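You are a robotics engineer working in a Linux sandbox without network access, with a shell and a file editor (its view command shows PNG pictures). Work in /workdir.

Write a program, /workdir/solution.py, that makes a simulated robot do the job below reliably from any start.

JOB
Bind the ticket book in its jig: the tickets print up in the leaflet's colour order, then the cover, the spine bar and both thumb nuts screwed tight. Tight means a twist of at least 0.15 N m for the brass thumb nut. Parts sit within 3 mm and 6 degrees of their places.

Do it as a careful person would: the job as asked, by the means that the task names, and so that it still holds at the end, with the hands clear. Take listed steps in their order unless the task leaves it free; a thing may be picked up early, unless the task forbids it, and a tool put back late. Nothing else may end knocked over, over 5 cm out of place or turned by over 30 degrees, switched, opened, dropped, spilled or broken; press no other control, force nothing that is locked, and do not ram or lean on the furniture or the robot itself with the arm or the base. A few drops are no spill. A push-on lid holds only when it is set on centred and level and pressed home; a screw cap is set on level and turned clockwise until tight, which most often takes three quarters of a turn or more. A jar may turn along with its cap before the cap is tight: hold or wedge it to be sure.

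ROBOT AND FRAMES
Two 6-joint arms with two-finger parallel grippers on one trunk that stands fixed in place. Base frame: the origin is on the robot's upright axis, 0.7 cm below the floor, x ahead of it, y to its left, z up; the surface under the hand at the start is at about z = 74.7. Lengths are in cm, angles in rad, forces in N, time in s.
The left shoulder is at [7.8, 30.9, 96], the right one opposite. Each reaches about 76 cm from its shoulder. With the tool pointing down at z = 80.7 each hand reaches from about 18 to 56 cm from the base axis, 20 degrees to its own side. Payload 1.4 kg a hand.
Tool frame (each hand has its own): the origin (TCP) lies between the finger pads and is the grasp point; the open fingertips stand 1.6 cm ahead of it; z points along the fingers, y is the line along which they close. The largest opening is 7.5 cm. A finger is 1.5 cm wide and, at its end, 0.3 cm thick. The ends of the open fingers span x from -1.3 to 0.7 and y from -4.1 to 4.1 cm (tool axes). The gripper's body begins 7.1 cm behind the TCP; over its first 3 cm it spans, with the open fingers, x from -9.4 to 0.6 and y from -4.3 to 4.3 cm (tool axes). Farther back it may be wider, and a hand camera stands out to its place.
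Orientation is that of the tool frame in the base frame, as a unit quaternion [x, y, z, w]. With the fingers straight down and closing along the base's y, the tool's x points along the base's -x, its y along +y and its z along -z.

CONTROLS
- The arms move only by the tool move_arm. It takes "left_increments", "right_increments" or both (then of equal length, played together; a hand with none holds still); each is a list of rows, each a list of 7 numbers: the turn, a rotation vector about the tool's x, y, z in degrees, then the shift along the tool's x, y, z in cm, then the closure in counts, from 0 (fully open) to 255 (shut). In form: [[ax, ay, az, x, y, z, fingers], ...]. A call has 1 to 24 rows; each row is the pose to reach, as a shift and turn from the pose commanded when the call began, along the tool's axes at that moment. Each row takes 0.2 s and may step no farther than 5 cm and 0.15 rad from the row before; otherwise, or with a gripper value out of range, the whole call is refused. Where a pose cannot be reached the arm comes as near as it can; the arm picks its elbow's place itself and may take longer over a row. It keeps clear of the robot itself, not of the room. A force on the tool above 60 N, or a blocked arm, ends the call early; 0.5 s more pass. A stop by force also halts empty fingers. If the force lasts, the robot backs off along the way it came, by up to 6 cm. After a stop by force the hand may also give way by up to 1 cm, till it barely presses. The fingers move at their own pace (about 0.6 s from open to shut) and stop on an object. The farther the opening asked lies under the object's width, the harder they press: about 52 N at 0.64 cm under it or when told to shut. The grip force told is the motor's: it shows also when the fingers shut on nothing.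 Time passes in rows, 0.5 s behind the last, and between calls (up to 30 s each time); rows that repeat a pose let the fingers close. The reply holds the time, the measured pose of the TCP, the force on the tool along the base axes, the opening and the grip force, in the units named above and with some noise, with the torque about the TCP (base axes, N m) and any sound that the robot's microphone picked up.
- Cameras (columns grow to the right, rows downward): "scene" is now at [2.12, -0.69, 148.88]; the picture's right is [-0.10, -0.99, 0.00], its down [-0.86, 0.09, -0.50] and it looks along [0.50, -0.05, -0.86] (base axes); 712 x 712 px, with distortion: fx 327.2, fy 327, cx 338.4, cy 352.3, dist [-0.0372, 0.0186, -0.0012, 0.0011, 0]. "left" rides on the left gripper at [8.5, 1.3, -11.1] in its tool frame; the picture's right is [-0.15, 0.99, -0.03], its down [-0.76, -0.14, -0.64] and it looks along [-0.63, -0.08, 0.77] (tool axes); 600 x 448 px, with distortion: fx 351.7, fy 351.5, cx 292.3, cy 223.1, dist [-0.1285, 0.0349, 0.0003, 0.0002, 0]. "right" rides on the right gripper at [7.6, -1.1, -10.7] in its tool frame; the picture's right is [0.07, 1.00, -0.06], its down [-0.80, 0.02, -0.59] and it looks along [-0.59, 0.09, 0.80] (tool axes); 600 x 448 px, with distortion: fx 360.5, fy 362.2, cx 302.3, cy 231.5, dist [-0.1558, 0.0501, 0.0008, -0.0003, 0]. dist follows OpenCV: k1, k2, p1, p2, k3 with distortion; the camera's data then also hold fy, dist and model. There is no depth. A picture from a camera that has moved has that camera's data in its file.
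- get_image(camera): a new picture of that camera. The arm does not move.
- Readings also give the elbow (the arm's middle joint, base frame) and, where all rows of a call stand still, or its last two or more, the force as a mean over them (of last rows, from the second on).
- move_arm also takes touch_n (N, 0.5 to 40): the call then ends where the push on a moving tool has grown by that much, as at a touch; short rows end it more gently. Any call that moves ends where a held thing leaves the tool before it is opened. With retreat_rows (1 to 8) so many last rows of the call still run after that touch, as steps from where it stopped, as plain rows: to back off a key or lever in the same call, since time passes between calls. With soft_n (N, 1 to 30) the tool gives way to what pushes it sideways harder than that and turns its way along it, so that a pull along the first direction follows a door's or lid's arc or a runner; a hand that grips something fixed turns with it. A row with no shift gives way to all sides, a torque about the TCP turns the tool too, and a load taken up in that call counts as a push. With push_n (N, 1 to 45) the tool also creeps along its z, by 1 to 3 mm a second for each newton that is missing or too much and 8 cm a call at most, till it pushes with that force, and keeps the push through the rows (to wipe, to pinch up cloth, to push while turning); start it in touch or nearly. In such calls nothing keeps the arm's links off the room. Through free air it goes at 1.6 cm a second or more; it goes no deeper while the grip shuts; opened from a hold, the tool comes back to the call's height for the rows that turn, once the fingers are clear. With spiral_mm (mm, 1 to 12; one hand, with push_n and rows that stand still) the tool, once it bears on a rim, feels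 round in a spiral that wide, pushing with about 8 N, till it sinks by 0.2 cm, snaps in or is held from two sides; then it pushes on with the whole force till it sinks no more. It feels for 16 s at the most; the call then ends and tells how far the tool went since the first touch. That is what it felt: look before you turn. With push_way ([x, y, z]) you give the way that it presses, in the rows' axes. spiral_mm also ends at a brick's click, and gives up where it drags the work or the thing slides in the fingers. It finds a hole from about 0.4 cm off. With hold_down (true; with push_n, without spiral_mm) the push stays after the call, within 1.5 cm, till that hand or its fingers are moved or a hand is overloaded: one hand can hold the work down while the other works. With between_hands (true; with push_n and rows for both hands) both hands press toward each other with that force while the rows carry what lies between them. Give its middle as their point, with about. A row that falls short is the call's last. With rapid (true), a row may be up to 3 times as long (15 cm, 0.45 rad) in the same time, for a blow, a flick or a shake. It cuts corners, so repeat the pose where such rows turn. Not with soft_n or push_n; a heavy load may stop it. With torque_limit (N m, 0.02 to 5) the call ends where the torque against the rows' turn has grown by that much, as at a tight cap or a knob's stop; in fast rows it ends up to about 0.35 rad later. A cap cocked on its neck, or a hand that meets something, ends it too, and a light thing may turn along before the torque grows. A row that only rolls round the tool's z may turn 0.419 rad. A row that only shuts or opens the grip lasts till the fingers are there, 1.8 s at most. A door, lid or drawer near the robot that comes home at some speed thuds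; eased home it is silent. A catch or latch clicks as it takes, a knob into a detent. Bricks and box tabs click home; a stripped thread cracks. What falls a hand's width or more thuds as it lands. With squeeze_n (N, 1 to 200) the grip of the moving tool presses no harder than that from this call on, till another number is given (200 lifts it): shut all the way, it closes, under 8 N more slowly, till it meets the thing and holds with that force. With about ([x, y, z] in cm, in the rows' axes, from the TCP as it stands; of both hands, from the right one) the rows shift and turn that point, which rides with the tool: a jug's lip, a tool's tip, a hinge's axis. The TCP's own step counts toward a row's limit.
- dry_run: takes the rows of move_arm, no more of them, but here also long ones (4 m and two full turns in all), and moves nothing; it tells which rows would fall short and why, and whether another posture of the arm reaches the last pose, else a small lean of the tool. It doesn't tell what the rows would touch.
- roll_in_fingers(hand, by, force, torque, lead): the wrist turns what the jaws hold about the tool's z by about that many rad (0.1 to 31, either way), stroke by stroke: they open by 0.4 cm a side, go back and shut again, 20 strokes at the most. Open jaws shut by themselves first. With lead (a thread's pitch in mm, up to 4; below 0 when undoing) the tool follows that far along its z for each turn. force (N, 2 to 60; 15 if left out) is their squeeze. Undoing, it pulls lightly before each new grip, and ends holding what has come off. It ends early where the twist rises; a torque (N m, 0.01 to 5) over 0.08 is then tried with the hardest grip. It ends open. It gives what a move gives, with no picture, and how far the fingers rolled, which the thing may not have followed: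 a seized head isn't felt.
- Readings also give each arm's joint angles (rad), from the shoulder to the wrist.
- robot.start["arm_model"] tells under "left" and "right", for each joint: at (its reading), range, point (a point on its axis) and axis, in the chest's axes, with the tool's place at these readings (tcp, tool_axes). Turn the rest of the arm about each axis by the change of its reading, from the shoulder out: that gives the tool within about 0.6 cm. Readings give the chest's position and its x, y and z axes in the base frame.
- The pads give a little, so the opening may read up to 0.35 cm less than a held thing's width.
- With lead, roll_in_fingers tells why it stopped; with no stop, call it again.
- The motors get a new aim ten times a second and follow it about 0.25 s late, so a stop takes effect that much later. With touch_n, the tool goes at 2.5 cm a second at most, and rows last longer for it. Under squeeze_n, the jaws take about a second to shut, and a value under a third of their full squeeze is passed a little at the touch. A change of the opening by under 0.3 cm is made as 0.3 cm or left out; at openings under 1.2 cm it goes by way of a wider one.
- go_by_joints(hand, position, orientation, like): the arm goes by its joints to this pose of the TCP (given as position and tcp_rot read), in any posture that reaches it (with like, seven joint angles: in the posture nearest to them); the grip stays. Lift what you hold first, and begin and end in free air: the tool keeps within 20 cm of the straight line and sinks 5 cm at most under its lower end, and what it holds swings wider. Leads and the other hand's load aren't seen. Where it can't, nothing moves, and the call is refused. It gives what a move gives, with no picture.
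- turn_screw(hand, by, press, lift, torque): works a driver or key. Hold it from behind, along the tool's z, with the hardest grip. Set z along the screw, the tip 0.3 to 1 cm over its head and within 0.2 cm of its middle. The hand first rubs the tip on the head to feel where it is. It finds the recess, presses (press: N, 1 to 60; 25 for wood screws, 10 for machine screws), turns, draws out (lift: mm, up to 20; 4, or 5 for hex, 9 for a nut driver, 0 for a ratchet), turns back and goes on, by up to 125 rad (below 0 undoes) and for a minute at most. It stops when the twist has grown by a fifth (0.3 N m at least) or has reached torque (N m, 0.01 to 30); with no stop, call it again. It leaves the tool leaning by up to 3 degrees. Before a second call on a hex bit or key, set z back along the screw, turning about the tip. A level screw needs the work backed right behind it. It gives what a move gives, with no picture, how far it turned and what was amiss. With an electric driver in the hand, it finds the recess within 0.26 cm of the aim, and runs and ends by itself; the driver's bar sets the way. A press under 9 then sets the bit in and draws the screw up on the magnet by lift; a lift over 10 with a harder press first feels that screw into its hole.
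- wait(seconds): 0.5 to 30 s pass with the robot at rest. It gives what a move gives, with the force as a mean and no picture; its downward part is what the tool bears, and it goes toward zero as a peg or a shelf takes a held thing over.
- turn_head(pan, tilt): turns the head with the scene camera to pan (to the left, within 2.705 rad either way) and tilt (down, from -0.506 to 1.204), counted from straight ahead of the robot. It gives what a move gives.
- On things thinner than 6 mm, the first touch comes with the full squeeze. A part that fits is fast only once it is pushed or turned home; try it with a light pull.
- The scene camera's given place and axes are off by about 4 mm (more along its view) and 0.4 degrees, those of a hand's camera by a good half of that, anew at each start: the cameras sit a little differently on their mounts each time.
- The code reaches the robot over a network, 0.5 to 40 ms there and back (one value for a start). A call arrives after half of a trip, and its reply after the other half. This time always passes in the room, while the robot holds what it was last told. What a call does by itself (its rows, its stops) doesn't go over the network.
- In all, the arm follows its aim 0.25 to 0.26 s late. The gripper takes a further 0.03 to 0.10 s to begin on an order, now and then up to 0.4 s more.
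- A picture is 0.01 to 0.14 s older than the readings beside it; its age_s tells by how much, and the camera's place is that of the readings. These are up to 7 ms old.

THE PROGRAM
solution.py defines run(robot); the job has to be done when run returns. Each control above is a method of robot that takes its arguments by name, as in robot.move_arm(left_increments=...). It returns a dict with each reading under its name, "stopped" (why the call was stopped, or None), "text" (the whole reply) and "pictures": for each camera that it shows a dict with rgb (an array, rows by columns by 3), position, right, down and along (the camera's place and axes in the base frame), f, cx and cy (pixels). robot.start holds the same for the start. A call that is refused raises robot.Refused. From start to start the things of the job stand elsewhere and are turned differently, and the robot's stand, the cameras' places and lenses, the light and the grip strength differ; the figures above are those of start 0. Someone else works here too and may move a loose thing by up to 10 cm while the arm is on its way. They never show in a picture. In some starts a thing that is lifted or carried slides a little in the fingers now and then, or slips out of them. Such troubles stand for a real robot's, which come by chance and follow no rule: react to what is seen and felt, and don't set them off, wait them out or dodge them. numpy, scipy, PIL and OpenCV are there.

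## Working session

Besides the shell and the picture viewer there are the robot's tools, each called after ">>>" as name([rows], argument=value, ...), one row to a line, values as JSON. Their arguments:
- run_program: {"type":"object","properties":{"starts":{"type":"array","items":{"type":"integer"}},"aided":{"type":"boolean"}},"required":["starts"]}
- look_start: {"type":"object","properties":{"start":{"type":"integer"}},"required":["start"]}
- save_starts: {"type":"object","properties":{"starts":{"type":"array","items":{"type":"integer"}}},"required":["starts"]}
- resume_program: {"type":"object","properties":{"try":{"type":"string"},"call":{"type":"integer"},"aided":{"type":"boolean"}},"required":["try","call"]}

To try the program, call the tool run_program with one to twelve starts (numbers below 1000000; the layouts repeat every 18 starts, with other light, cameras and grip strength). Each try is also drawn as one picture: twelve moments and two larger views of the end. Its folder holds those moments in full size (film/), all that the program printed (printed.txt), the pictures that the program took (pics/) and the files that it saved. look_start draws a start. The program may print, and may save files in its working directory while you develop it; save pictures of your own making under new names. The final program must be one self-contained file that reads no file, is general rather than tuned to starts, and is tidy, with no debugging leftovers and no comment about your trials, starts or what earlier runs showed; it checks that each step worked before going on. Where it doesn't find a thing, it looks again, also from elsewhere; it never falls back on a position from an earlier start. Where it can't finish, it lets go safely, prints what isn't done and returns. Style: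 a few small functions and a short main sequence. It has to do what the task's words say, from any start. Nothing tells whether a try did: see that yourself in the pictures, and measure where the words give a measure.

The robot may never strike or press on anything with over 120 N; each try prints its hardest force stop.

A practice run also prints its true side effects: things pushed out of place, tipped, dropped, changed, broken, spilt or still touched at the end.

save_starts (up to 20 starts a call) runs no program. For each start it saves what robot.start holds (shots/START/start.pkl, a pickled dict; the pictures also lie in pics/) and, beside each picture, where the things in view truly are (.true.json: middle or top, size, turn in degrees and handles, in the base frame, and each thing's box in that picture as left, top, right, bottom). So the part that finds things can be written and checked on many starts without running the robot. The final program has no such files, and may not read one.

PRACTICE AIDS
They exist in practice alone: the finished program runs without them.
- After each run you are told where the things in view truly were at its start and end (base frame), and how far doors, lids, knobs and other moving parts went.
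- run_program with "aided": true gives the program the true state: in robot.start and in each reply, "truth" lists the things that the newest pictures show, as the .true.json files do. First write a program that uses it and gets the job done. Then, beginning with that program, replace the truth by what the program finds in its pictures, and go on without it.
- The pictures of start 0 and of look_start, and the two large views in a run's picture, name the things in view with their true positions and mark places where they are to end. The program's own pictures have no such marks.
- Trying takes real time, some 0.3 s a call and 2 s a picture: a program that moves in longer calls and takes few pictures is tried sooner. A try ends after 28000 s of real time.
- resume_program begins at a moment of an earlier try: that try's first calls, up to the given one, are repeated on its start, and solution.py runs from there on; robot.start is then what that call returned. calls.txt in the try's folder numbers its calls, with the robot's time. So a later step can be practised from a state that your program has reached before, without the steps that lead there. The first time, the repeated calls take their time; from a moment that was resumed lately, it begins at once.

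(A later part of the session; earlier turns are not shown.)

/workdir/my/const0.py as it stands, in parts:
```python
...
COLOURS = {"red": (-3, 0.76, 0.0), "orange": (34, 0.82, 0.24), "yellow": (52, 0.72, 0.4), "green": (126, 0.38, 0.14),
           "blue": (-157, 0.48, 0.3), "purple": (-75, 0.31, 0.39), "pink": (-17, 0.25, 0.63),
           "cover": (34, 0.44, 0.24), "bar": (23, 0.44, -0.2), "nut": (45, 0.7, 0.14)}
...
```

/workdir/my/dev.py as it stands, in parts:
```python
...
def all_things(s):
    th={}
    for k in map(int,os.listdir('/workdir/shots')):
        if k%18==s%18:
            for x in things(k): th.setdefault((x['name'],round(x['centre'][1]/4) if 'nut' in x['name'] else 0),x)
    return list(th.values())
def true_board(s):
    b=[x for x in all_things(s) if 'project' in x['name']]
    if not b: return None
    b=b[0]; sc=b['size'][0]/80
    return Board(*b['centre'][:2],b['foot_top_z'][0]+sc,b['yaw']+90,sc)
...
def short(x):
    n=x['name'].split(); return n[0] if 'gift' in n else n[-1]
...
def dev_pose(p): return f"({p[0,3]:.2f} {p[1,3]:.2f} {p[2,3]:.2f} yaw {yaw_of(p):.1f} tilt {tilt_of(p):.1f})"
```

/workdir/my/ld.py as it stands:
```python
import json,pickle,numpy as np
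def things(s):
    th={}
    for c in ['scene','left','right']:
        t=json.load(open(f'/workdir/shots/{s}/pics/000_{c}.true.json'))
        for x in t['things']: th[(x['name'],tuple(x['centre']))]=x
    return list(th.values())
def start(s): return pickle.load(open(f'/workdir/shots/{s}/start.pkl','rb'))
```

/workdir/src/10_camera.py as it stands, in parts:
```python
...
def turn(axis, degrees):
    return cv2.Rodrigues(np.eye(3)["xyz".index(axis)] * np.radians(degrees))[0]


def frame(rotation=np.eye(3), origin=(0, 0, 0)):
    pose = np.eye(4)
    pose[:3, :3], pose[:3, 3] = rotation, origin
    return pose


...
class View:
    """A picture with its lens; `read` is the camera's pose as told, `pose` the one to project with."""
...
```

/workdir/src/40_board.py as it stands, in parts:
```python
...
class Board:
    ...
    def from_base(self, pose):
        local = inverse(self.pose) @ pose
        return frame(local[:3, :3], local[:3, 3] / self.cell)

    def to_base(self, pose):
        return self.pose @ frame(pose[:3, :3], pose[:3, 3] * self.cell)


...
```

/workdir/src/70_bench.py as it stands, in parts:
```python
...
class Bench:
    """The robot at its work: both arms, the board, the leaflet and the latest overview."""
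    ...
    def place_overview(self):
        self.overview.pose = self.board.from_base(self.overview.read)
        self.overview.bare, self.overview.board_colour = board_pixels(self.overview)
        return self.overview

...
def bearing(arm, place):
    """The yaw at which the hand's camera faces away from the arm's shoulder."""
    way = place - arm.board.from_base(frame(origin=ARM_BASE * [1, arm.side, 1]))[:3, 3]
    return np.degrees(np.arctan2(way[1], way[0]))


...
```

```bash
cd /workdir; cat src/60_arm.py src/70_bench.py
```

```text
# ---------------------------------------------------------------- moving and looking with one arm

class Trouble(Exception):
    """A step has not worked."""


def finger_outline(opening):
    """The outlines of the two fingers in the tool frame."""
    return [(FINGER + [0, opening / 2, 0]) * [1, sign, 1] for sign in (1, -1)]


class Arm:
    """One arm. Poses handed in and out are true tool poses in the board's frame."""

    def __init__(self, robot, hand, board):
        self.robot, self.hand, self.board = robot, hand, board
        self.side = 1 if hand == "left" else -1
        self.note(robot.start)
        self.command = forward(self.side, self.q)
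        self.closure = 0
        self.mount = None
        self.offsets, self.residue = np.zeros(6), np.zeros(6)
        self.kicks = KICKS.copy()

    def note(self, reply):
        self.reply = reply
        self.q = read_joints(reply, self.hand, self.side)
        self.opening = reply[self.hand + "_grip_width"]

    def true_pose(self, q, offsets):
        sag = -SAG * forward(self.side, q, True)[1][2]
        return forward(self.side, q + offsets + sag)

    def tool(self, q=None):
        return nudged(self.board.from_base(self.true_pose(self.q if q is None else q, self.offsets)), self.residue)

    def joints_for(self, pose):
        q = backward(self.side, self.board.to_base(nudged(pose, -self.residue)))[0] - self.offsets
        return q + SAG * forward(self.side, q, True)[1][2]

    def room(self, pose):
        """How far inside its reach and its joints' ranges the arm is at a pose; below 0 it can't get there."""
        q, reach = backward(self.side, self.board.to_base(pose))
        q = q - self.offsets
        return min(reach - 0.3, 20 * np.min(q - JOINT_RANGE[0]), 20 * np.min(JOINT_RANGE[1] - q))

    def rest(self):
        """Makes the place where the arm stands its commanded pose, from which all rows are counted."""
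        self.command = forward(self.side, self.q)
        try:
            self.note(self.robot.go_by_joints(hand=self.hand, position=self.command[:3, 3].tolist(),
                                              orientation=Rot.from_matrix(self.command[:3, :3]).as_quat().tolist(),
                                              like=self.reply[self.hand + "_joint angles"]))
        except self.robot.Refused as refusal:
            print(f"The {self.hand} arm keeps its commanded pose: {refusal}")

    def play(self, path, **options):
        """Plays joint positions, one a row; a row that is too long is split. Tells whether it got through."""
        poses = [self.command]
        for q in path:
            step = twist_between(poses[-1], forward(self.side, q))
            count = int(max(np.linalg.norm(step[:3]) / 4.8, np.linalg.norm(step[3:]) / 0.148)) + 1
            poses += [nudged(poses[-1], step * (i + 1) / count) for i in range(count)]
        for first in range(1, len(poses), 24):
            steps = [inverse(self.command) @ pose for pose in poses[first:first + 24]]
            rows = [np.r_[Rot.from_matrix(step[:3, :3]).as_rotvec(degrees=True), step[:3, 3]].tolist()
                    + [self.closure] for step in steps]
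            reply = self.robot.move_arm(**{self.hand + "_increments": rows}, **options)
            self.note(reply)
            self.command = poses[first:first + 24][-1]
            if reply["stopped"]:
                dev("stopped", reply["stopped"])  # DEV
                self.rest()
                if not options:
                    raise Trouble(reply["stopped"])
                return False
        return True

    def glide(self, *poses, stride=3.8):
        """Goes through poses by the joints, so that neither the hand nor what it holds sinks between them."""
        path = [self.q]
        for pose in poses:
            start, goal = path[-1], self.joints_for(pose)
            ends = [forward(self.side, q) for q in (start, goal)]
            step = twist_between(*ends)
            count = int(max(np.linalg.norm(step[:3]) / stride, np.linalg.norm(step[3:]) / 0.13)) + 1
            for share in np.arange(1, count + 1) / count:
                q = start + share * (goal - start)
                pose, jacobian = forward(self.side, q, True)
                dip = 6 * min(np.linalg.norm(pose[2, :3] - end[2, :3]) for end in ends)
                q[1] += max(ends[0][2, 3] + share * step[2] + dip - pose[2, 3], 0) / jacobian[2, 1]
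                path.append(q)
        self.play(path[1:] + path[-1:])
        if abs(path[-1] - self.q).max() > 0.06:
            dev("  resync", (path[-1] - self.q) * 1000)  # DEV
            self.rest()

    def travel(self, pose):
        """Goes up, across and down to a pose."""
        start, end = (within_reach(self, raised(p, TRAVEL_HEIGHT)) for p in (self.tool(), pose))
        self.glide(start, end, pose)

    def slopes(self, point=(0, 0, 0)):
        """How a point that is given in the tool's frame shifts and turns with each joint."""
        slopes = np.kron(np.eye(2), self.board.pose[:3, :3].T) @ forward(self.side, self.q, True)[1]
        slopes[:3] = slopes[:3] / self.board.cell + np.cross(slopes[3:].T, self.tool()[:3, :3] @ point).T
        return slopes

    def kick(self, step, free=True):
        """Moves joints by a small step: a brief overshoot of the command gets each past its friction."""
        before, way = self.q, np.sign(step)
        slots = (way > 0).astype(int), np.arange(6)
        push = np.minimum(abs(step) * KICK_GAIN, abs(step) + 0.015) + self.kicks[slots]
        self.play([before + way * push, before + step])
        dev_kick(self, step, way * push, self.q - before)  # DEV
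        short = np.clip(way * (before + step - self.q), -0.005, 0.005) * free / (1 + abs(step) / 0.01)
        self.kicks[slots] = np.clip(self.kicks[slots] + short, 0.4 * KICKS[slots], 2.2 * KICKS[slots])

    def settle(self, pose, slack, tries=8, free=True):
        """Brings the tool to within `slack` of a nearby pose, with as few joints as will do."""
        for _ in range(tries):
            error = twist_between(self.tool(), pose) / slack
            if abs(error).max() < 1:
                return True
            slopes = self.slopes() / slack[:, None]
            for joints in ([3, 4, 5], [2, 3, 4, 5], [1, 3, 4, 5], [0, 3, 4, 5], [1, 2, 3, 4, 5], list(range(6))):
                step = np.zeros(6)
                step[joints] = np.linalg.lstsq(slopes[:, joints], error, rcond=None)[0]
                if abs(error - slopes @ step).max() < 0.8:
                    break
            if abs(step).max() > 0.04:
                step = self.joints_for(pose) - self.q
            self.kick(step * (abs(slopes * step).max(0) > 0.25), free)
        return np.all(abs(twist_between(self.tool(), pose)) < slack)

    def grip(self, opening, squeeze=SQUEEZE):
        if opening and abs(opening - self.opening) < 0.1:
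            return
        self.closure = int(round(255 * np.clip(1 - opening / 7.5, 0, 1)))
        rows = [[0, 0, 0, 0, 0, 0, self.closure]] * 3
        self.note(self.robot.move_arm(**{self.hand + "_increments": rows}, squeeze_n=squeeze))

    def camera_in_tool(self):
        return frame(self.mount[:3, :3], self.mount[:3, 3] / self.board.cell)

    def snap(self):
        return View(self.robot.get_image(camera=self.hand)["pictures"][self.hand])

    def hide_gripper(self, view):
        """Marks the pixels that show the gripper itself."""
        view.pose = self.mount
        mask = np.zeros(view.free.shape, np.uint8)
        body = np.array([[0.7, y, z] for z, way in ((-7.0, 1), (-9.5, -1)) for y in way * np.linspace(-6, 6, 13)])
        for outline in finger_outline(self.opening) + [body]:
            cv2.fillPoly(mask, [np.round(view.project(outline)).astype(np.int32)], 1)
        view.free = cv2.dilate(mask, np.ones((9, 9))) == 0

    def look(self):
        """A picture from this hand, placed by the grid; it also corrects where the tool is taken to be."""
        view = self.snap()
        self.hide_gripper(view)
        expected = view.pose = self.tool() @ self.camera_in_tool()
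        view.placed = locate_on_grid(view, 0.6) and np.all(abs(twist_between(expected, view.pose)) < SURPRISE)
        if view.placed:
            modelled = self.board.from_base(self.true_pose(self.q, self.offsets))
            self.residue = twist_between(modelled, view.pose @ inverse(self.camera_in_tool()))
        else:
            view.pose = expected
        dev_view(self, view, expected)  # DEV
        return view


# ---------------------------------------------------------------- calibration

def mount_by_fingers(views, mount):
    """Corrects the camera's place on the hand by where the open fingers show in its pictures."""
    points, ways = [], []
    for outline in finger_outline(7.5):
        for start, end, count in zip(outline[1:], outline[2:], (24, 8, 2, 2, 8, 12, 24)):
            points += [start + (end - start) * (i + 0.5) / count for i in range(count)]
            ways += [end - start] * count
    view, points = views[0], np.array(points)
    view.pose = mount
    across = unit(view.project(points + 0.01 * np.array(ways)) - view.project(points))[:, ::-1] * [1, -1]
    images = [blur(v.rgb.astype(np.float32), 0.6) for v in views]

    def contrast(shifts):
        pixels = view.project(points + shifts[:, None])
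        return sum(np.sqrt(np.linalg.norm(sample(image, pixels + across) - sample(image, pixels - across), axis=2))
                   for image in images).mean(1)

    shift, _ = best_on_lattice(contrast, (0, 0, 0), (0.7, 0.45, 0.8), (15, 13, 15), 3)
    return frame(mount[:3, :3], mount[:3, 3] - shift)


def match_overview(view, overview):
    """The grid repeats every five cells: moves view.pose to where the picture agrees best with the overview."""
    colourful = [np.minimum(np.linalg.norm(chroma(blur(v.log, 1.0) - v.board_colour), axis=2), 0.4)
                 for v in (view, overview)]
    values, points, seen = view.from_above(colourful[0], (0, 0), BOARD / 2 + 3, 0.5, 0.8)
    shifts = [np.array([x, y, 0]) for x in (0, -5, 5) for y in (0, -5, 5)]
    errors = [np.mean(abs(values[seen] - sample(colourful[1], overview.project(points[seen] + shift))))
              for shift in shifts]
    view.pose = frame(view.pose[:3, :3], view.pose[:3, 3] + shifts[np.argmin(errors)])


def hand_pose(place, yaw, lean=0.0, tip=0.0):
    """A tool pose with the fingers down, turned by yaw, leant about their closing line and tipped across it."""
    return frame(turn("z", yaw) @ turn("x", tip) @ turn("y", lean) @ DOWN, place)


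def within_reach(arm, pose):
    """The pose, drawn in toward the arm's shoulder as far as it has to be."""
    shoulder = arm.board.from_base(frame(origin=ARM_BASE * [1, arm.side, 1]))[:3, 3]
    way = unit((shoulder - pose[:3, 3])[:2])
    nearer = (shifted(pose, *(way * step)) for step in np.arange(0, 30, 0.4))
    return next((p for p in nearer if backward(arm.side, arm.board.to_base(p))[1] > 0.5), pose)


def park(arm):
    """Takes the hand up and aside, out of the way of the other arm and of the scene camera."""
    home = arm.board.from_base(frame(DOWN, (24, 0.7 * arm.board.values[1] + 37 * arm.side, 96)))
    if np.linalg.norm(twist_between(arm.tool(), home)[:3]) > 3:
        arm.travel(home)


def raised(pose, height):
    return frame(pose[:3, :3], (*pose[:2, 3], max(pose[2, 3], height)))


def survey(arm, overview):
    """Looks at the arm's half of the board from several poses; gives joint readings and the views placed."""
    shots = []
    for x, y, z, yaw, lean in SURVEY:
        arm.glide(within_reach(arm, hand_pose((x, arm.side * y, z), -arm.side * yaw, lean)))
        arm.play([arm.q])
        shots.append((arm.q, arm.snap()))
    park(arm)
    mounts = np.array([inverse(forward(arm.side, q)) @ view.read for q, view in shots])
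    mount = frame(Rot.from_matrix(mounts[:, :3, :3]).mean().as_matrix(), mounts[:, :3, 3].mean(0))
    arm.mount = mount_by_fingers([view for _, view in shots], mount)
    placed = []
    for q, view in shots:
        arm.hide_gripper(view)
        view.pose = arm.tool(q) @ arm.camera_in_tool()
        if locate_on_grid(view, 2.0):
            match_overview(view, overview)
            placed.append((q, view))
    if len(placed) < 2:
        raise Trouble(f"the {arm.hand} camera can't make out the board's grid")
    return placed


def calibrate(arms, surveys):
    """Fits the board's pose and size and each joint's zero error to the surveys."""
    first = arms[0].board.values

    def misfit(values):
        board, errors = Board(*values[:5]), []
        for arm, shots, offsets in zip(arms, surveys, values[5:].reshape(2, 6)):
            errors += [twist_between(board.from_base(arm.true_pose(q, offsets) @ arm.mount), view.pose)
                       for q, view in shots]
        return np.r_[np.ravel(errors / np.repeat([0.11, 0.004], 3)), values[5:] / 0.03,
                     (values[:5] - first) / [0.8, 0.7, 0.8, 0.6, 0.015]]

    fit = least_squares(misfit, np.r_[first, np.zeros(12)], loss="soft_l1", f_scale=2, x_scale="jac")
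    dev("calibrated", fit.x[:4], round(fit.x[4], 4), [len(s) for s in surveys], "rms", fit.fun[:-17].std().round(2), abs(fit.fun).max().round(1))  # DEV
    for arm, offsets in zip(arms, fit.x[5:].reshape(2, 6)):
        arm.board, arm.offsets = Board(*fit.x[:5]), offsets


# ---------------------------------------------------------------- the workplace

class Bench:
    """The robot at its work: both arms, the board, the leaflet and the latest overview."""

    def __init__(self, robot):
        self.robot, self.overview, self.order, self.leaflet = robot, None, None, None
        self.board = find_board(View(robot.start["pictures"]["scene"])) or Board(45, 0, BOARD_HEIGHT, 0, 1)
        self.arms = [Arm(robot, hand, self.board) for hand in ("left", "right")]

    def take(self, arm):
        """Parks every arm but this one."""
        for other in self.arms:
            if other is not arm:
                park(other)

    def look(self):
        """A picture of the whole board, with the hands out of the way."""
        self.take(None)
        self.overview = View(self.robot.get_image(camera="scene")["pictures"]["scene"])
        return self.place_overview()

    def place_overview(self):
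        self.overview.pose = self.board.from_base(self.overview.read)
        self.overview.bare, self.overview.board_colour = board_pixels(self.overview)
        return self.overview

    def get_ready(self):
        """Finds the board, reads the leaflet and calibrates the arms."""
        for head in (None, (0, 0.9), (0.3, 0.75), (-0.3, 0.75)):
            if head:
                self.robot.turn_head(pan=head[0], tilt=head[1])
            board = find_board(self.look())
            leaflet = board and read_leaflet(self.overview, board)
            if leaflet:
                break
        else:
            raise Trouble("the board and its leaflet can't be made out")
        self.board, (self.order, self.leaflet) = board, leaflet
        for arm in self.arms:
            arm.board = board
        calibrate(self.arms, [survey(arm, self.place_overview()) for arm in self.arms])

    def strain(self, arm, pose):
        """A cost of a tool pose: 0 where it is easy, infinite where it is out of reach or the hand would touch."""
        points = apply(pose, HAND / arm.board.cell)
        over_jig = np.all(abs(points[:, :2] - POSTS.mean(0)[:2]) < [6, 9], axis=1)
        in_base = apply(arm.board.pose, points * arm.board.cell)
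        gaps = np.r_[points[:, 2] - np.where(over_jig, POSTS[0, 2] + 1, JIG_WALL + 0.5),
                     in_base[:, 0] - np.where(in_base[:, 2] > 88, 12, 16),
                     -apply(inverse(self.leaflet), in_base)[:, 0] - 1.5]
        room = min(arm.room(pose), gaps.min())
        return np.inf if room < 0.05 else 3 * max(1 - room, 0) ** 2


def bearing(arm, place):
    """The yaw at which the hand's camera faces away from the arm's shoulder."""
    way = place - arm.board.from_base(frame(origin=ARM_BASE * [1, arm.side, 1]))[:3, 3]
    return np.degrees(np.arctan2(way[1], way[0]))


def scout(bench, place, aside=0.0, distance=21.0):
    """A hand camera's view of a place, from as nearly above as the nearer arm can get."""
    arm = bench.arms[int(bench.board.to_base(frame(origin=place))[1, 3] < 0)]
    camera = arm.camera_in_tool()
    aim = frame(origin=-apply(camera, distance * unit(np.array([0, -0.2, 1]))))
    poses = [raised(hand_pose(place, bearing(arm, place), lean, aside) @ aim, TRAVEL_HEIGHT)
             for lean in (22, 30, 10, 0, -10, -20)]
    pose = next((p for p in poses if bench.strain(arm, p) < 1), poses[-1])
    bench.take(arm)
    arm.grip(7.5)
    arm.travel(within_reach(arm, pose))
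    return arm.look()


def laid_flat(part, pose):
    """A pose that is nearly level made quite level, and set down on what is right under it."""
    if tilt_of(pose) > 4:
        return pose
    levels = np.array([TABLE_TOP, 0] + [RAIL_TOP] * part.is_card) + part.thick
    nearest = levels[abs(levels - pose[2, 3]).argmin()]
    height = nearest if abs(nearest - pose[2, 3]) < (0.12 if part.is_card else 0.4) else pose[2, 3]
    return frame(turn("z", yaw_of(pose)), [*pose[:2, 3], height])


def measure(view, part, guess):
    """The pose of a part that should be lying near a guess, or None."""
    if part.kind == "nut":
        pose, score = fit_nut([view], guess, (1.2, 1.2, 0, 0, 0), (13, 13, 1, 1, 1))
        dev("  nut measured", pose[:3, 3], round(score, 2))  # DEV
        return pose if score > 0.4 else None
    pose = recognise(view, part, guess)
    dev("  measured", part.name, view.fits[0], dev_pose(view.fits[1]), pose is not None or getattr(view, "colours", 0))  # DEV
    if pose is not None and tilt_of(pose) < 4:
        pose, _ = fit_part(view, part, laid_flat(part, pose), [1, 1, 1e-5, 1e-6, 1e-6, 0.2], (6, 3, 2))
    dev_mark(part, view.fits[1] if pose is None else pose)  # DEV
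    return pose


def measure_nut(bench, view, guess):
    """A nut's pose from two views, which also tell its height and whether it lies flat; or None."""
    views = [view, scout(bench, guess[:3, 3], aside=28, distance=19)]
    guess = shifted(guess, z=0.3)
    flat, flat_score = fit_nut(views, guess, (1.2, 1.2, 2, 0, 0), (13, 13, 13, 1, 1))
    free, free_score = fit_nut(views, flat @ frame(turn("x", 45), [0, -0.35, -0.15]), (0.3, 0.3, 0.6, 45, 165),
                               (3, 3, 3, 7, 12))
    dev("  nut flat", flat[:3, 3], round(flat_score, 2), "free", dev_pose(free), round(free_score, 2))  # DEV
    if max(flat_score, free_score) < 0.45:
        return None
    return laid_flat(Part("nut", POSTS[:1], 0), flat) if flat_score > free_score - 0.06 else free


def find(bench, part):
    """Looks for a part where it last was, where the overview suggests it, and then all over the board."""
    def places():
        if part.pose is not None:
            yield part.pose[:3, 3]
        for _, pose in sightings(bench.look(), part):
            yield pose[:3, 3]
        for y, x in product((0, 17, 34, -17, -34), (-12, 0, 13)):
            yield np.array([x, y, 0.0])

    for place in places():
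        view = scout(bench, place)
        for score, guess in sightings(view, part, (0.7,) if part.kind == "nut" else (0.7, part.level + 0.8), 2):
            dev("  sighted", part.name, round(score, 2), dev_pose(guess))  # DEV
            if score < 0.3:
                break
            if np.linalg.norm(guess[:2, 3] - place[:2]) > 5:
                view, place = scout(bench, guess[:3, 3]), guess[:3, 3]
            part.pose = measure_nut(bench, view, guess) if part.kind == "nut" else measure(view, part, guess)
            if part.pose is not None:
                return view
    raise Trouble(f"the {part.name} is nowhere to be seen")
```

```bash
cd /workdir; cat src/80_plan.py; cat my/t20.py; cat my/devlib.py my/dev.py my/exp.sh my/last.sh
```

```text
# ---------------------------------------------------------------- choosing a hand and a grasp

Grasp = namedtuple("Grasp", "arm way lean shift")
Move = namedtuple("Move", "cost grasp start goal final")


def floor_under(points):
    return np.where(np.all(abs(points[..., :2]) < BOARD / 2 + 0.3, axis=-1), 0.0, TABLE_TOP)


def grasp_pose(part, pose, grasp):
    """The tool pose that takes a part across its width, with the fingertips as low as is good for it."""
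    centre = apply(pose, [0, grasp.shift, -part.thick / 2])
    across = np.degrees(np.arctan2(pose[1, 0], pose[0, 0]))
    depth = part.thick / 2 - 0.22
    if part.is_card:
        edges = apply(pose, [[side * part.width / 2, grasp.shift, 0] for side in (1, -1)])
        depth = centre[2] - max(edges[:, 2].min() - (0.22 if in_jig(centre) else 0.7), floor_under(edges).max() + 0.12)
    tool = hand_pose((0, 0, 0), across + grasp.way, grasp.lean)
    tips = apply(tool, FINGER[3:5] / grasp.arm.board.cell)
    pad = apply(tool, [-0.012 * max(grasp.lean, 0) - 0.1, 0, FINGER[3, 2] / grasp.arm.board.cell - 0.7 * depth])
    return shifted(tool, *(centre - [pad[0], pad[1], depth + tips[:, 2].min()]))


def in_jig(place):
    return abs(place[0] - 5) < 4 and abs(place[1]) < 7


def clutter(view, points):
    """The share of the points that don't show bare board behind them."""
    pixels = view.project(points)
    return np.mean(np.where(view.sees(pixels), 1 - sample(view.bare, pixels), 0.3))


def take_cost(bench, part, pose, grasp, view=None):
    """The cost of taking a part with a grasp, and which of its twin poses that is for."""
    options = []
    for twin in part.twins(pose):
        tool = grasp_pose(part, twin, grasp)
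        cost = bench.strain(grasp.arm, tool) + 0.1 * abs(backward(grasp.arm.side, grasp.arm.board.to_base(tool))[0][5])
        if view is not None and cost < np.inf:
            beside = [[side * (part.width / 2 + gap), grasp.shift + y, 0]
                      for side in (1, -1) for gap in (0.6, 1.0, 1.4) for y in (-1, -0.5, 0, 0.5, 1)]
            cost += 6 * clutter(view, apply(twin, beside))
        options.append((cost, twin))
    return min(options, key=lambda option: option[0])


def turning_range(bench, nut, grasp):
    """The yaws of a nut on its post, from the least to the most, over which a grasp can turn it."""
    pose = shifted(nut.home, z=0.5)
    middle = bearing(grasp.arm, pose[:3, 3]) - grasp.way
    ends = []
    for side in (-1, 1):
        yaws = (middle + side * angle for angle in range(0, 116, 4))
        hard = (yaw for yaw in yaws if bench.strain(grasp.arm, grasp_pose(nut, pose @ frame(turn("z", yaw)), grasp)) > 0.1)
        ends.append(next(hard, middle + side * 116) - side * 6)
    return ends


def finish(bench, part, grasp):
    """The cost of bringing a part onto the posts with a grasp, and the part's pose as it meets them.

    Where the arm is too short for a level part, the part goes on with its near edge hanging a little."""
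    cost = ((grasp.lean - 5) / 22) ** 2 + abs(grasp.shift) / 2.5
    tips = part.posts.mean(0)
    if part.kind == "nut":
        low, high = turning_range(bench, part, grasp)
        goal = frame(turn("z", min(high - 15, (low + high) / 2 + 30)), tips + [0, 0, part.thick])
        return cost + (100 / (high - low) if high - low > 50 else np.inf), goal
    options = []
    for hang in (0, 2, 4, 6, 8, 10, 13):
        pose = frame(turn("y", -hang), tips) @ frame(origin=[-part.holes[0, 0], 0, part.thick])
        for level, twin in zip(part.twins(frame(origin=(0, 20, 1))), part.twins(pose)):
            tool = shifted(twin, z=0.6) @ inverse(level) @ grasp_pose(part, level, grasp)
            options.append((cost + (hang / 3) ** 1.5 + bench.strain(grasp.arm, tool), twin))
    return min(options, key=lambda option: option[0])


def stopovers(bench, part):
    """Poses in which a part can be laid down to be gripped anew, each with a cost."""
    options = []
    if part.is_card and abs(part.pose[2, 3] - RAIL_TOP - part.thick) < 0.01:
        options += [(2 + abs(yaw) / 30, frame(turn("z", half + yaw), part.pose[:3, 3]))
                    for half in (0, 180) for yaw in range(-24, 25, 8)]
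    xs, ys = (np.linspace(-1, 1, count) * (size / 2 + 1.3) for count, size in ((7, part.width), (13, part.length)))
    footprint = np.array([[x, y, 0.3] for x in xs for y in ys])
    spots = []
    for x, y, yaw in product(range(-13, -1, 2), range(-12, 13, 3), (0,) if part.kind == "nut" else range(0, 180, 30)):
        pose = frame(turn("z", yaw), (x, y, part.thick))
        points = apply(pose, footprint)
        others = points[part.distance(apply(inverse(part.pose), points)) > 1] if part.pose[2, 3] < 0.9 else points
        spots.append((4 + 60 * clutter(bench.overview, others) + np.hypot(x + 6, y) / 15, pose))
    for cost, pose in sorted(spots, key=lambda spot: spot[0])[:12 if part.kind == "nut" else 40]:
        options += [(cost, pose @ frame(turn("z", half))) for half in ((0, 180) if part.is_card else (0,))]
    return sorted(options, key=lambda option: option[0])


def plan(bench, part, view):
    """The best next move for a part: onto the posts, or else to a stopover from which it can get there."""
    ways, shifts = ((90,), (0,)) if part.kind == "nut" else ((90, -90)[:1 + part.is_card], (0, 1.6, -1.6))
    grasps = [Grasp(*choice) for choice in product(bench.arms, ways, LEANS, shifts)]
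    takes = {grasp: take_cost(bench, part, part.pose, grasp, view) for grasp in grasps}
    finishes = {grasp: finish(bench, part, grasp) for grasp in grasps}
    crooked = np.inf if tilt_of(part.pose) > 4 or in_jig(part.pose[:3, 3]) else 0
    best = min((Move(takes[g][0] + finishes[g][0] + crooked, g, takes[g][1], finishes[g][1], True) for g in grasps),
               key=lambda move: move.cost)
    first, second = ([g for g in grasps if costs[g][0] < np.inf] for costs in (takes, finishes))
    least = min(cost for cost, _ in takes.values()) + min(cost for cost, _ in finishes.values())
    for cost, pose in stopovers(bench, part):
        if cost + least >= best.cost:
            break
        cost += min(take_cost(bench, part, pose, g)[0] + finishes[g][0] for g in second)
        for grasp in first:
            total = cost + takes[grasp][0] + ((grasp.lean - 5) / 35) ** 2 + abs(grasp.shift) / 4
            if total < best.cost:
                give, goal = take_cost(bench, part, pose, grasp)
                best = min(best, Move(total + give, grasp, takes[grasp][1], goal, False), key=lambda move: move.cost)
    if best.cost == np.inf:
        raise Trouble(f"no hand can bring the {part.name} to the posts")
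    dev("plan", part.name, round(best.cost, 1), best.grasp.arm.hand, best.grasp[1:], "from", dev_pose(best.start), "to", dev_pose(best.goal), best.final)  # DEV
    return best
from dev import *
import dev as D
D.dev=lambda *a: None
for s in map(int,sys.argv[1:]):
    class R: start=start(s)
    b=Bench(R); b.overview=View(R.start['pictures']['scene']); T=true_board(s) or b.board; b.board=T; b.place_overview()
    b.leaflet=T.to_base(frame(turn('y',33),(20,0,1)))
    for a in b.arms: a.board=T
    out=[]; t=time.time()
    for x in all_things(s):
        n=short(x)
        if n not in COLOURS: continue
        p=mkpart(n); p.home[2,3]=4.55; P=T.from_base(frame(turn('z',x['yaw']+90),x['centre'])); P[2,3]=p.thick+.8*p.is_card; p.pose=P; line=n[:3]+':'
        for i in range(3):
            try: m=plan(b,p,None)
            except Trouble: line+='FAIL'; break
            g=m.grasp; line+=f'{g.arm.hand[0]}{g.lean}'+(f's' if g.shift else '')
            if m.final: line+=f'h{tilt_of(m.goal):.0f}' if tilt_of(m.goal)>.5 else ''; break
            line+='>rail>' if m.goal[2,3]>.9 and p.is_card else f'>({m.goal[0,3]:.0f},{m.goal[1,3]:.0f})>'; p.pose=m.goal
        out.append(line)
    print(s,' '.join(out),f'{time.time()-t:.0f}s')

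import pickle, time
np.set_printoptions(precision=2, suppress=True, linewidth=200)
DEV = dict(views=[], kicks=[], robot=None, calls=0, t0=time.time(), out=open("dev.txt", "w"), truth=None)
def dev(*a):
    print(f"[{DEV['calls']}]", *a, file=DEV["out"], flush=True)
def dev_kick(arm, step, push, moved):
    DEV["kicks"].append((arm.hand, step, push, moved, arm.q))
def dev_view(arm, view, expected):
    tw = twist_between(expected, view.pose)
    if not view.placed: dev("  view NOT placed", getattr(view, "debug", {}).get("frac"))
    view.call = DEV["calls"]; view.surprise = tw
    DEV["views"].append(dict(call=DEV["calls"], hand=arm.hand, pic=DEV["pic"], pose=view.pose, placed=view.placed, mount=arm.mount, opening=arm.opening,
                             board=arm.board.values, tool=arm.tool(), q=arm.q, offsets=arm.offsets, truth=DEV["truth"], colour=view.board_colour, marks=[]))
def dev_mark(part, pose):
    if DEV["views"]: DEV["views"][-1]["marks"].append((part.name, pose))
def deg(tw): return np.r_[tw[:3], np.degrees(tw[3:])]
class Spy:
    def __init__(s, robot):
        s.r = robot; s.start = robot.start; s.Refused = robot.Refused; DEV["truth"] = robot.start.get("truth")
    def __getattr__(s, name):
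        def call(**k):
            r = getattr(s.r, name)(**k); DEV["calls"] += 1
            if r.get("truth"): DEV["truth"] = r["truth"]
            if name == "get_image": DEV["pic"] = {a: b for a, b in r["pictures"][k["camera"]].items() if a != "rgb"}
            for key in r:
                if "sound" in key or "heard" in key: dev("  SOUND", r[key])
            return r
        return call
def truth_of(board, name):
    out = []
    for x in DEV["truth"] or []:
        n = x["name"].split()
        if (n[0] if "gift" in n else n[-1]) == name:
            P = frame(turn("z", x["yaw"] + 90), x["centre"]); out.append((DEV["true_board"].from_base(P), x))
    return out
def dev_start(robot):
    b = [x for x in robot.start.get("truth") or [] if "project" in x["name"]]
    if b:
        b = b[0]; sc = b["size"][0] / 80
        DEV["true_board"] = Board(*b["centre"][:2], b["foot_top_z"][0] + sc, b["yaw"] + 90, sc); dev("true board", DEV["true_board"].values, sc)
    return Spy(robot)
def dev_end():
    dev("real time", round(time.time() - DEV["t0"]), "cpu", round(time.process_time()))
    pickle.dump(dict(views=DEV["views"], kicks=DEV["kicks"]), open("log.pkl", "wb"))
def dev_resume(robot, folder, call=10**9):
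    views = pickle.load(open(f"/workdir/runs/{folder}/log.pkl", "rb"))["views"]
    line = open(f"/workdir/runs/{folder}/dev.txt").readline()
    if "true board" in line:
        vals = [float(x) for x in line.split("board")[1].replace("[", " ").replace("]", " ").split()]
        DEV["true_board"] = Board(*vals[:4], vals[5])
    spy = Spy(robot); spy.start = spy.wait(seconds=0.5); arms = []
    for hand in ("left", "right"):
        arm = Arm(spy, hand, Board(*views[-1]["board"])); mine = [v for v in views if v["hand"] == hand]
        if mine: arm.mount, arm.offsets = mine[-1]["mount"], mine[-1]["offsets"]
        arm.closure = 255 if spy.start[hand + "_gripper_force"] > 4 else int(255 * (1 - arm.opening / 7.5))
        arm.rest(); arms.append(arm)
    return spy, arms
def dev_pose(p): return f"({p[0,3]:.2f} {p[1,3]:.2f} {p[2,3]:.2f} yaw {yaw_of(p):.1f} tilt {tilt_of(p):.1f})"
import sys,os,pickle,time,glob; sys.path.insert(0,'/workdir/my')
from ld import *; from plot import *
DEV={}
def dev(*a): print(*a)
for f in sorted(glob.glob('/workdir/src/*.py')): exec(open(f).read())
np.set_printoptions(precision=2,suppress=True,linewidth=200)
def all_things(s):
    th={}
    for k in map(int,os.listdir('/workdir/shots')):
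        if k%18==s%18:
            for x in things(k): th.setdefault((x['name'],round(x['centre'][1]/4) if 'nut' in x['name'] else 0),x)
    return list(th.values())
def true_board(s):
    b=[x for x in all_things(s) if 'project' in x['name']]
    if not b: return None
    b=b[0]; sc=b['size'][0]/80
    return Board(*b['centre'][:2],b['foot_top_z'][0]+sc,b['yaw']+90,sc)
SH=sorted(map(int,os.listdir('/workdir/shots')))
def short(x):
    n=x['name'].split(); return n[0] if 'gift' in n else n[-1]
def mkpart(n): return Part(n,POSTS[:1] if n=='nut' else POSTS,1.1)
def load(run):
    L=pickle.load(open(f'/workdir/runs/{run}/log.pkl','rb'))['views']; out=[]
    pics={}
    for f in glob.glob(f'/workdir/runs/{run}/pics/*[0-9]_[lr]*t.json'):
        pics[tuple(np.round(json.load(open(f))['position'],2))]=f[:-4]+'png'
    for r in L:
        f=pics.get(tuple(np.round(r['pic']['position'],2)))
        if f is None: continue
        v=View(dict(r['pic'],rgb=cv2.imread(f)[...,::-1])); a=Arm.__new__(Arm); a.mount=r['mount']; a.opening=r['opening']; a.hide_gripper(v); v.pose=r['pose']; v.board_colour=r['colour']; v.r=r; v.file=f; out.append(v)
    return out
def dev_pose(p): return f"({p[0,3]:.2f} {p[1,3]:.2f} {p[2,3]:.2f} yaw {yaw_of(p):.1f} tilt {tilt_of(p):.1f})"
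#!/bin/bash
cd /workdir; cat src/10_camera.py my/const0.py src/[2-6]*.py my/devlib.py $1 > solution.py
#!/bin/bash
cd /workdir; d=$(ls -d runs/* | tail -1); echo $d; cut -c1-${1:-300} $d/dev.txt | sed 's/array//g'; cat $d/printed.txt
```

```bash
cd /workdir; cat my/e5.py; cat my/e2.py
```

```text
FINE=np.array([.04,.04,.08,.015,.015,.03]); MID=np.array([.12,.12,.1,.008,.015,.02])
def up(p,d): return nudged(p,np.array([0,0,d,0,0,0.]))
def run(robot):
  robot,arms=dev_resume(robot,'012_start0'); arm=arms[1]
  try:
    def tell(w): 
        a=(arm.opening,arm.reply['right_contact_force'],arm.reply['right_torque'],arm.reply['stopped']); arm.look()
        dev(w,apply(arm.tool(),h),*a,[(p[:3,3]+[0,0,.5],x['tilt'],x['yaw']) for p,x in truth_of(0,'nut') if abs(p[1,3])<12],[(p[:3,3],x['tilt']) for p,x in truth_of(0,'back')])
    arm.look(); h=apply(inverse(arm.tool()),[p[:3,3]+[0,0,.5] for p,x in truth_of(0,'nut') if p[2,3]>1.5][0]); dev(h)
    def at(z,yaw): return hand_pose((6.88,-3.59,z),yaw)@frame(origin=-h)
    h=np.array([.19,-.01,.73])
    def follow(poses):
        path=np.array([arm.q]+[arm.joints_for(p) for p in poses]); d=np.diff(path,axis=0)
        lead=np.array([6,20,16,12,12,10])*1e-3*np.clip(d/.002,-1,1)
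        rows=path[1:]+lead; arm.play(list(rows)+[rows[-1]])
    def yaw(): return np.degrees(np.arctan2(-arm.tool()[0,1],arm.tool()[1,1]))
    u=np.cumsum(np.minimum(np.minimum(np.arange(1,23),np.arange(22,0,-1)),3)); u=u/u[-1]
    for k in range(8):
        z=truth_of(0,'nut'); z=max(p[2,3] for p,x in z)+.55; arm.grip(3.6,15); follow([at(z+.4,y) for y in -80+160*u]); dev('back0',apply(arm.tool(),h)-[6.88,-3.59,z+.4]); arm.settle(at(z,80),MID); arm.grip(0,15)
        follow([at(z-.3,y) for y in 80-160*u]); tell(f'yaw {yaw():.1f}')
  finally: dev_end()
FINE=np.array([.06,.06,.1,.015,.015,.01]); MID=np.array([.12,.12,.1,.008,.015,.02])
def setup(robot):
    ov=View(robot.start['pictures']['scene']); board=find_board(ov)
    arms=[Arm(robot,h,board) for h in('left','right')]
    for a in arms: park(a)
    ov=View(robot.get_image(camera='scene')['pictures']['scene']); board=find_board(ov)
    for a in arms: a.board=board
    ov.pose=board.from_base(ov.read); ov.board_colour=board_pixels(ov)[1]
    calibrate(arms,[survey(a,ov) for a in arms]); return arms
def up(p,d): return nudged(p,np.array([0,0,d,0,0,0.]))
def run(robot):
  robot=dev_start(robot)
  try:
    arms=setup(robot); s=arms[0].board.cell; arm=arms[1]; robot.get_image(camera='scene')
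    N=min([p for p,_ in truth_of(arm.board,'nut')],key=lambda p:p[1,3]); N=frame(origin=(*N[:2,3],1.0))
    def G_(yaw,lean,depth): 
        G=hand_pose((0,0,0),yaw,lean); tips=apply(G,FINGER[2:5]/s); return nudged(G,np.r_[-tips[1:,:2].mean(0),-depth-tips[:,2].min(),0,0,0])
    part=Part('nut','nut',COLOURS['nut']); arm.grip(4,15)
    for lean in (0,):
        G=G_(0,lean,.8); arm.glide(raised(arm.tool(),7),raised(N@G,7),up(N@G,1.5)); v=arm.look(); dev_mark(part,N)
    arm.glide(up(N@G,.4)); arm.settle(N@G,MID); v=arm.look(); arm.settle(N@G,MID); arm.grip(0,15); dev('grip',arm.opening,arm.reply[arm.hand+'_gripper_force'])
    v=arm.look(); P,ag=fit_part(v,part,N,[1,1,1e-4,1e-5,1e-5,1e-5]); dev('nut',support(ag),P[:3,3],N[:3,3],[(p[:3,3],x['tilt']) for p,x in truth_of(0,'nut')]); dev_mark(part,P); H=inverse(arm.tool())@P; dev('H',H[:3,3])
    goal=frame(origin=(6.9,-3.6,5.2))
    arm.glide(raised(arm.tool(),8),raised(goal@inverse(H),8),up(goal,1)@inverse(H))
    for h in (.7,.25,.2): arm.settle(up(goal,h)@inverse(H),FINE); v=arm.look(); dev_mark(part,arm.tool()@H)
    def tell(w): 
        dev(w,(arm.tool()@H)[:3,3],arm.opening,arm.reply['right_contact_force'],arm.reply['right_torque'],arm.reply['stopped']); arm.look()
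        dev('    ',[(p[:3,3]+[0,0,.5],x['tilt'],x['yaw']) for p,x in truth_of(0,'nut') if p[2,3]>1.5],[(p[:3,3],x['tilt']) for p,x in truth_of(0,'back')])
    tell('hover')
    arm.settle(up(goal,-.3)@inverse(H),FINE*1.5,2); tell('lower')
    arm.play([arm.q]*4,push_n=3); tell('push')
    for by in (1.5,3,6.3,12,12):
        r=robot.roll_in_fingers(hand='right',by=by,force=20,torque=0.2,lead=1.5); arm.note(r); dev({k:r[k] for k in r if k not in robot.start and 'mean' not in k}); tell('rolled')
  finally: dev_end()
```

View /workdir/start0/pics/000_scene.png

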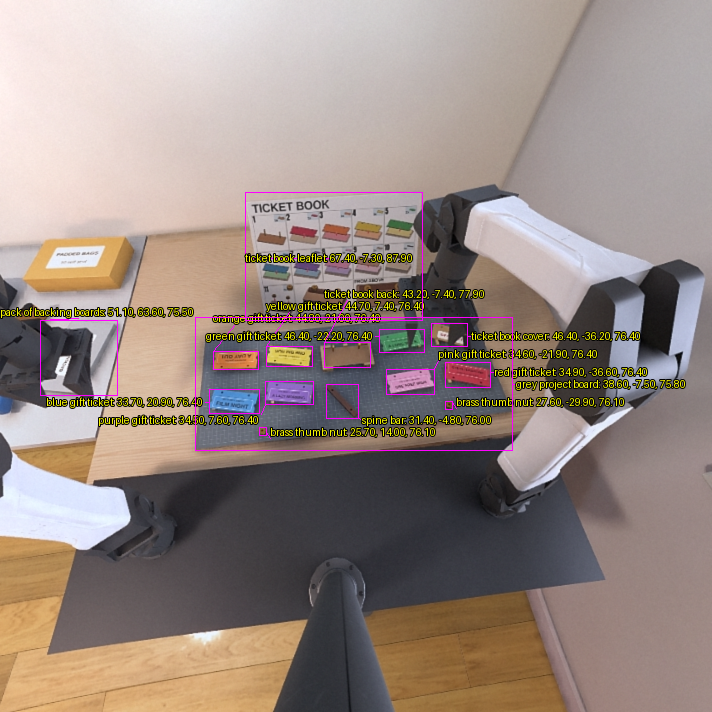

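```bash
cd /workdir/my; cat > t21.py <<'EOF'
from dev import *
import dev as D
D.dev=lambda *a: None
def setup(s):
    class R: start=start(s)
    b=Bench(R); b.overview=View(R.start['pictures']['scene']); T=true_board(s) or b.board; b.board=T; b.place_overview()
    b.leaflet=T.to_base(frame(turn('y',33),(20,0,1)))
    for a in b.arms: a.board=T
    return b,T
if __name__=='__main__':
  for s in map(int,sys.argv[1:]):
    b,T=setup(s); print('layout',s,T.values)
    for x in all_things(s):
        n=short(x)
        if n not in COLOURS and n not in('back','leaflet'): continue
        P=T.from_base(frame(turn('z',x['yaw']+90),x['centre']))
        d=[np.hypot(*(np.array(x['centre'][:2])-[6,30*sd])) for sd in (1,-1)]
        if min(d)>48 or n in('leaflet',): print('  ',n,np.array(x['centre']),dev_pose(P),np.array(d), 'bearing',np.array([bearing(a,P[:3,3]) for a in b.arms]))
EOF
python3 t21.py $(seq 0 17)
```

```text
layout 0 [38.6  -7.5  75.62  1.    0.93]
   leaflet [67.4 -7.3 87.9] (31.13 -0.33 13.27 yaw -2.0 tilt 0.0) [71.84 65.46] bearing [-32.28  19.29]
layout 1 [36.9  -4.8  75.38 -6.    0.98]
   nut [53.1  2.5 75.9] (15.70 9.16 0.53 yaw -173.0 tilt 0.0) [54.54 57.22] bearing [-24.28  40.61]
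   nut [51.5 -8.  75.9] (15.20 -1.69 0.53 yaw -52.0 tilt 0.0) [59.28 50.54] bearing [-33.87  31.8 ]
   leaflet [70.1 -7.2 87.7] (34.03 1.11 12.61 yaw -9.0 tilt 0.0) [74.11 68.03] bearing [-24.13  25.58]
layout 2 [45.2   6.2  75.66 -6.    0.96]
   yellow [54.1 20.4 76.5] (7.69 15.72 0.88 yaw -173.0 tilt 0.0) [49.05 69.67] bearing [-5.29 52.34]
   green [50.7 -9.9 76.5] (7.47 -16.12 0.88 yaw -6.0 tilt 0.0) [59.92 49.01] bearing [-35.75  30.21]
   pink [55.6 35.5 76.5] (7.60 31.57 0.88 yaw -6.0 tilt 0.0) [49.9  82.16] bearing [12.33 58.87]
   bar [ 55.6 -11.3  76. ] (12.71 -17.04 0.36 yaw 172.0 tilt 0.0) [64.54 53.01] bearing [-33.78  26.66]
   back [50.   5.7 78. ] (5.04 0.00 2.45 yaw 0.0 tilt 0.0) [50.26 56.66] bearing [-22.91  45.05]
layout 3 [52.9   4.   74.45 -2.    0.95]
   red [ 58.5 -25.8  75.3] (6.99 -31.14 0.89 yaw 165.0 tilt 0.0) [76.62 52.67] bearing [-44.75   6.57]
   orange [ 59.8 -11.   75.3] (7.81 -15.53 0.89 yaw -12.0 tilt 0.0) [67.64 57.06] bearing [-35.31  21.45]
   green [61.3 32.8 75.3] (7.78 30.61 0.89 yaw -169.0 tilt 0.0) [55.37 83.68] bearing [ 4.9  50.63]
   blue [61.1 18.9 75.3] (8.08 15.98 0.89 yaw 172.0 tilt 0.0) [56.21 73.67] bearing [-9.39 43.59]
   bar [54.9 21.6 74.8] (1.46 18.59 0.37 yaw -166.0 tilt 0.0) [49.62 71.09] bearing [-7.75 48.54]
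   back [57.7  3.8 76.8] (5.06 -0.03 2.47 yaw -0.0 tilt 0.0) [57.96 61.77] bearing [-24.87  35.18]
layout 4 [43.1  -8.5  74.48 -6.    0.98]
   red [52.   6.8 75.4] (7.38 16.43 0.93 yaw 168.0 tilt 0.0) [51.52 58.91] bearing [-20.76  44.66]
   bar [ 55.6 -26.4  74.9] (14.56 -16.79 0.42 yaw 9.0 tilt 0.0) [75.11 49.73] bearing [-42.67  10.15]
   leaflet [ 75.4 -16.9  86.8] (33.59 -5.07 12.54 yaw -3.0 tilt 0.0) [83.76 70.63] bearing [-28.05  16.69]
layout 5 [39.9  -8.   75.07 -1.    0.97]
   nut [54.3 12.4 75.6] (14.46 21.26 0.54 yaw 30.0 tilt 0.0) [51.41 64.27] bearing [-19.02  42.28]
   leaflet [69.8 -0.8 87.4] (30.65 7.95 12.69 yaw -4.0 tilt 0.0) [70.85 70.16] bearing [-24.77  25.59]
layout 6 [48.08  3.92 75.    1.82  0.99]
   red [54.9 35.4 76.6] (7.86 31.41 1.61 yaw 173.2 tilt 0.0) [49.2  81.66] bearing [ 4.48 51.39]
   purple [ 56.8 -26.5  76.7] (7.79 -30.84 1.71 yaw -13.8 tilt 0.0) [75.98 50.92] bearing [-49.86   2.12]
   pink [55.2 20.5 76.7] (7.69 16.43 1.71 yaw 157.2 tilt 0.0) [50.11 70.5 ] bearing [-12.75  43.92]
   cover [ 55.7 -10.9  76.7] (7.19 -15.13 1.71 yaw -18.8 tilt 0.0) [64.37 53.24] bearing [-41.28  19.2 ]
layout 7 [46.4  11.3  73.95  3.    0.95]
   green [54.4 -3.9 74.8] (7.59 -16.46 0.90 yaw -178.0 tilt 0.0) [59.09 54.99] bearing [-38.01  25.34]
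   blue [ 55.1 -17.6  74.8] (7.57 -30.94 0.90 yaw -4.0 tilt 0.0) [68.39 50.64] bearing [-47.11  11.17]
   bar [60.3 21.9 74.4] (15.24 10.40 0.48 yaw 1.0 tilt 0.0) [54.9  75.11] bearing [-11.48  40.71]
   nut [61.   9.1 74.5] (15.27 -3.13 0.58 yaw 5.0 tilt 0.0) [58.84 67.48] bearing [-23.81  32.41]
   back [51.1 11.5 76.3] (4.96 -0.05 2.48 yaw -0.0 tilt 0.0) [48.75 61.29] bearing [-25.3   39.62]
layout 8 [43.    0.1  73.96  3.    0.96]
   nut [ 56.5 -13.   74.4] (13.36 -14.40 0.46 yaw 137.0 tilt 0.0) [66.33 53.28] bearing [-43.41  15.6 ]
   back [47.8  0.3 76.4] (5.02 -0.05 2.55 yaw -0.0 tilt 0.0) [51.28 51.63] bearing [-38.39  32.94]
   leaflet [74.2  9.5 86.3] (33.05 8.10 12.89 yaw 1.0 tilt 0.0) [71.21 78.81] bearing [-19.73  27.08]
layout 9 [40.7   0.6  75.34 -1.    0.94]
   back [45.4  0.5 77.7] (4.99 -0.02 2.51 yaw 0.0 tilt 0.0) [49.22 49.83] bearing [-35.82  38.74]
layout 10 [39.9  12.9  75.62  6.    0.92]
   green [48.  -0.9 76.5] (7.16 -15.77 0.95 yaw 178.0 tilt 0.0) [52.14 51.1 ] bearing [-42.34  28.72]
layout 11 [ 49.9  -10.5   75.08  -4.     0.98]
   yellow [ 55.5 -26.7  75.9] (6.87 -16.13 0.84 yaw 179.0 tilt 0.0) [75.27 49.61] bearing [-44.88   7.81]
   purple [59.5 18.8 75.9] (7.71 30.59 0.84 yaw 166.0 tilt 0.0) [54.66 72.41] bearing [-7.82 46.37]
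   pink [ 54.5 -41.4  75.9] (6.90 -31.21 0.84 yaw -153.0 tilt 0.0) [86.31 49.82] bearing [-51.81  -9.23]
   cover [58.6  4.8 76. ] (7.79 16.23 0.94 yaw -179.0 tilt 0.0) [58.32 63.07] bearing [-21.6   37.49]
   nut [50.4 -1.2 75.5] (-0.15 9.53 0.43 yaw -31.0 tilt 0.0) [54.27 52.92] bearing [-31.1   36.97]
   nut [65.6 -6.2 75.5] (15.72 5.51 0.43 yaw 18.0 tilt 0.0) [69.73 64.18] bearing [-27.27  25.77]
   back [ 54.8 -10.9  77.5] (5.03 -0.06 2.48 yaw 0.0 tilt 0.0) [63.67 52.4 ] bearing [-35.97  25.38]
layout 12 [39.9  12.3  75.23  4.    0.93]
   cover [48.4 -2.3 76.1] (7.98 -16.21 0.93 yaw -177.0 tilt 0.0) [53.3  50.65] bearing [-41.3   29.16]
   leaflet [72.   4.8 87.5] (33.69 -10.40 13.12 yaw 12.0 tilt 0.0) [70.65 74.61] bearing [-24.9  23.8]
layout 13 [44.   -5.4  74.49 -7.    0.99]
   red [54.7 24.3 75.3] (7.06 31.05 0.82 yaw -12.0 tilt 0.0) [49.03 72.94] bearing [ 0.32 55.11]
   purple [53.5  9.6 75.3] (7.67 16.19 0.82 yaw -167.0 tilt 0.0) [51.7  61.84] bearing [-16.24  46.82]
   bar [61.1  4.9 74.8] (15.86 12.42 0.31 yaw 10.0 tilt 0.0) [60.55 65.22] bearing [-17.49  39.35]
   back [48.9 -6.  76.9] (4.98 0.00 2.43 yaw -0.0 tilt 0.0) [56.   49.16] bearing [-33.    36.22]
layout 14 [41.5   9.5  75.14  4.    0.94]
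   red [49.8 -4.8 76. ] (7.74 -15.77 0.91 yaw -175.0 tilt 0.0) [55.94 50.53] bearing [-42.47  25.91]
   bar [57.  -7.9 75.5] (15.14 -19.59 0.38 yaw -174.0 tilt 0.0) [63.54 55.58] bearing [-40.62  19.43]
   leaflet [71.3 22.2 87.5] (32.52 11.25 13.13 yaw -11.0 tilt 0.0) [65.76 83.6 ] bearing [-10.81  34.64]
layout 15 [44.6   5.5  74.84 -5.    0.94]
   green [ 50.  -10.   75.6] (7.18 -15.97 0.81 yaw -172.0 tilt 0.0) [59.46 48.33] bearing [-37.27  29.44]
   bar [ 55.5 -16.2  75.2] (13.60 -22.05 0.39 yaw 180.0 tilt 0.0) [67.71 51.39] bearing [-38.03  20.58]
   back [49.2  5.2 77.1] (4.92 0.11 2.41 yaw 0.0 tilt 0.0) [49.81 55.73] bearing [-24.86  44.17]
layout 16 [45.2  -8.4  74.13 -1.    0.93]
   green [52.1  6.5 74.9] (7.11 16.08 0.82 yaw 18.0 tilt 0.0) [51.74 58.8 ] bearing [-26.01  39.37]
   nut [58.5 -1.1 74.6] (14.11 8.07 0.50 yaw -83.0 tilt 0.0) [61.02 59.93] bearing [-29.64  29.83]
   back [49.9 -8.4 76.4] (5.03 0.09 2.43 yaw 0.0 tilt 0.0) [58.32 48.93] bearing [-40.18  27.2 ]
layout 17 [43.7   8.   74.88 -4.    0.98]
   green [49.6 -8.4 75.7] (7.17 -16.27 0.84 yaw 179.0 tilt 0.0) [58.1  48.66] bearing [-37.37  30.35]
   pink [53.3 38.3 75.7] (7.62 31.53 0.84 yaw 159.0 tilt 0.0) [48.02 83.08] bearing [13.95 59.3 ]
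   nut [54.  15.1 75.3] (9.98 7.96 0.43 yaw 111.0 tilt 0.0) [50.26 65.86] bearing [-13.25  47.22]
   back [48.6  7.6 77.3] (5.02 -0.06 2.47 yaw 0.0 tilt 0.0) [48.13 56.82] bearing [-23.74  45.43]
```

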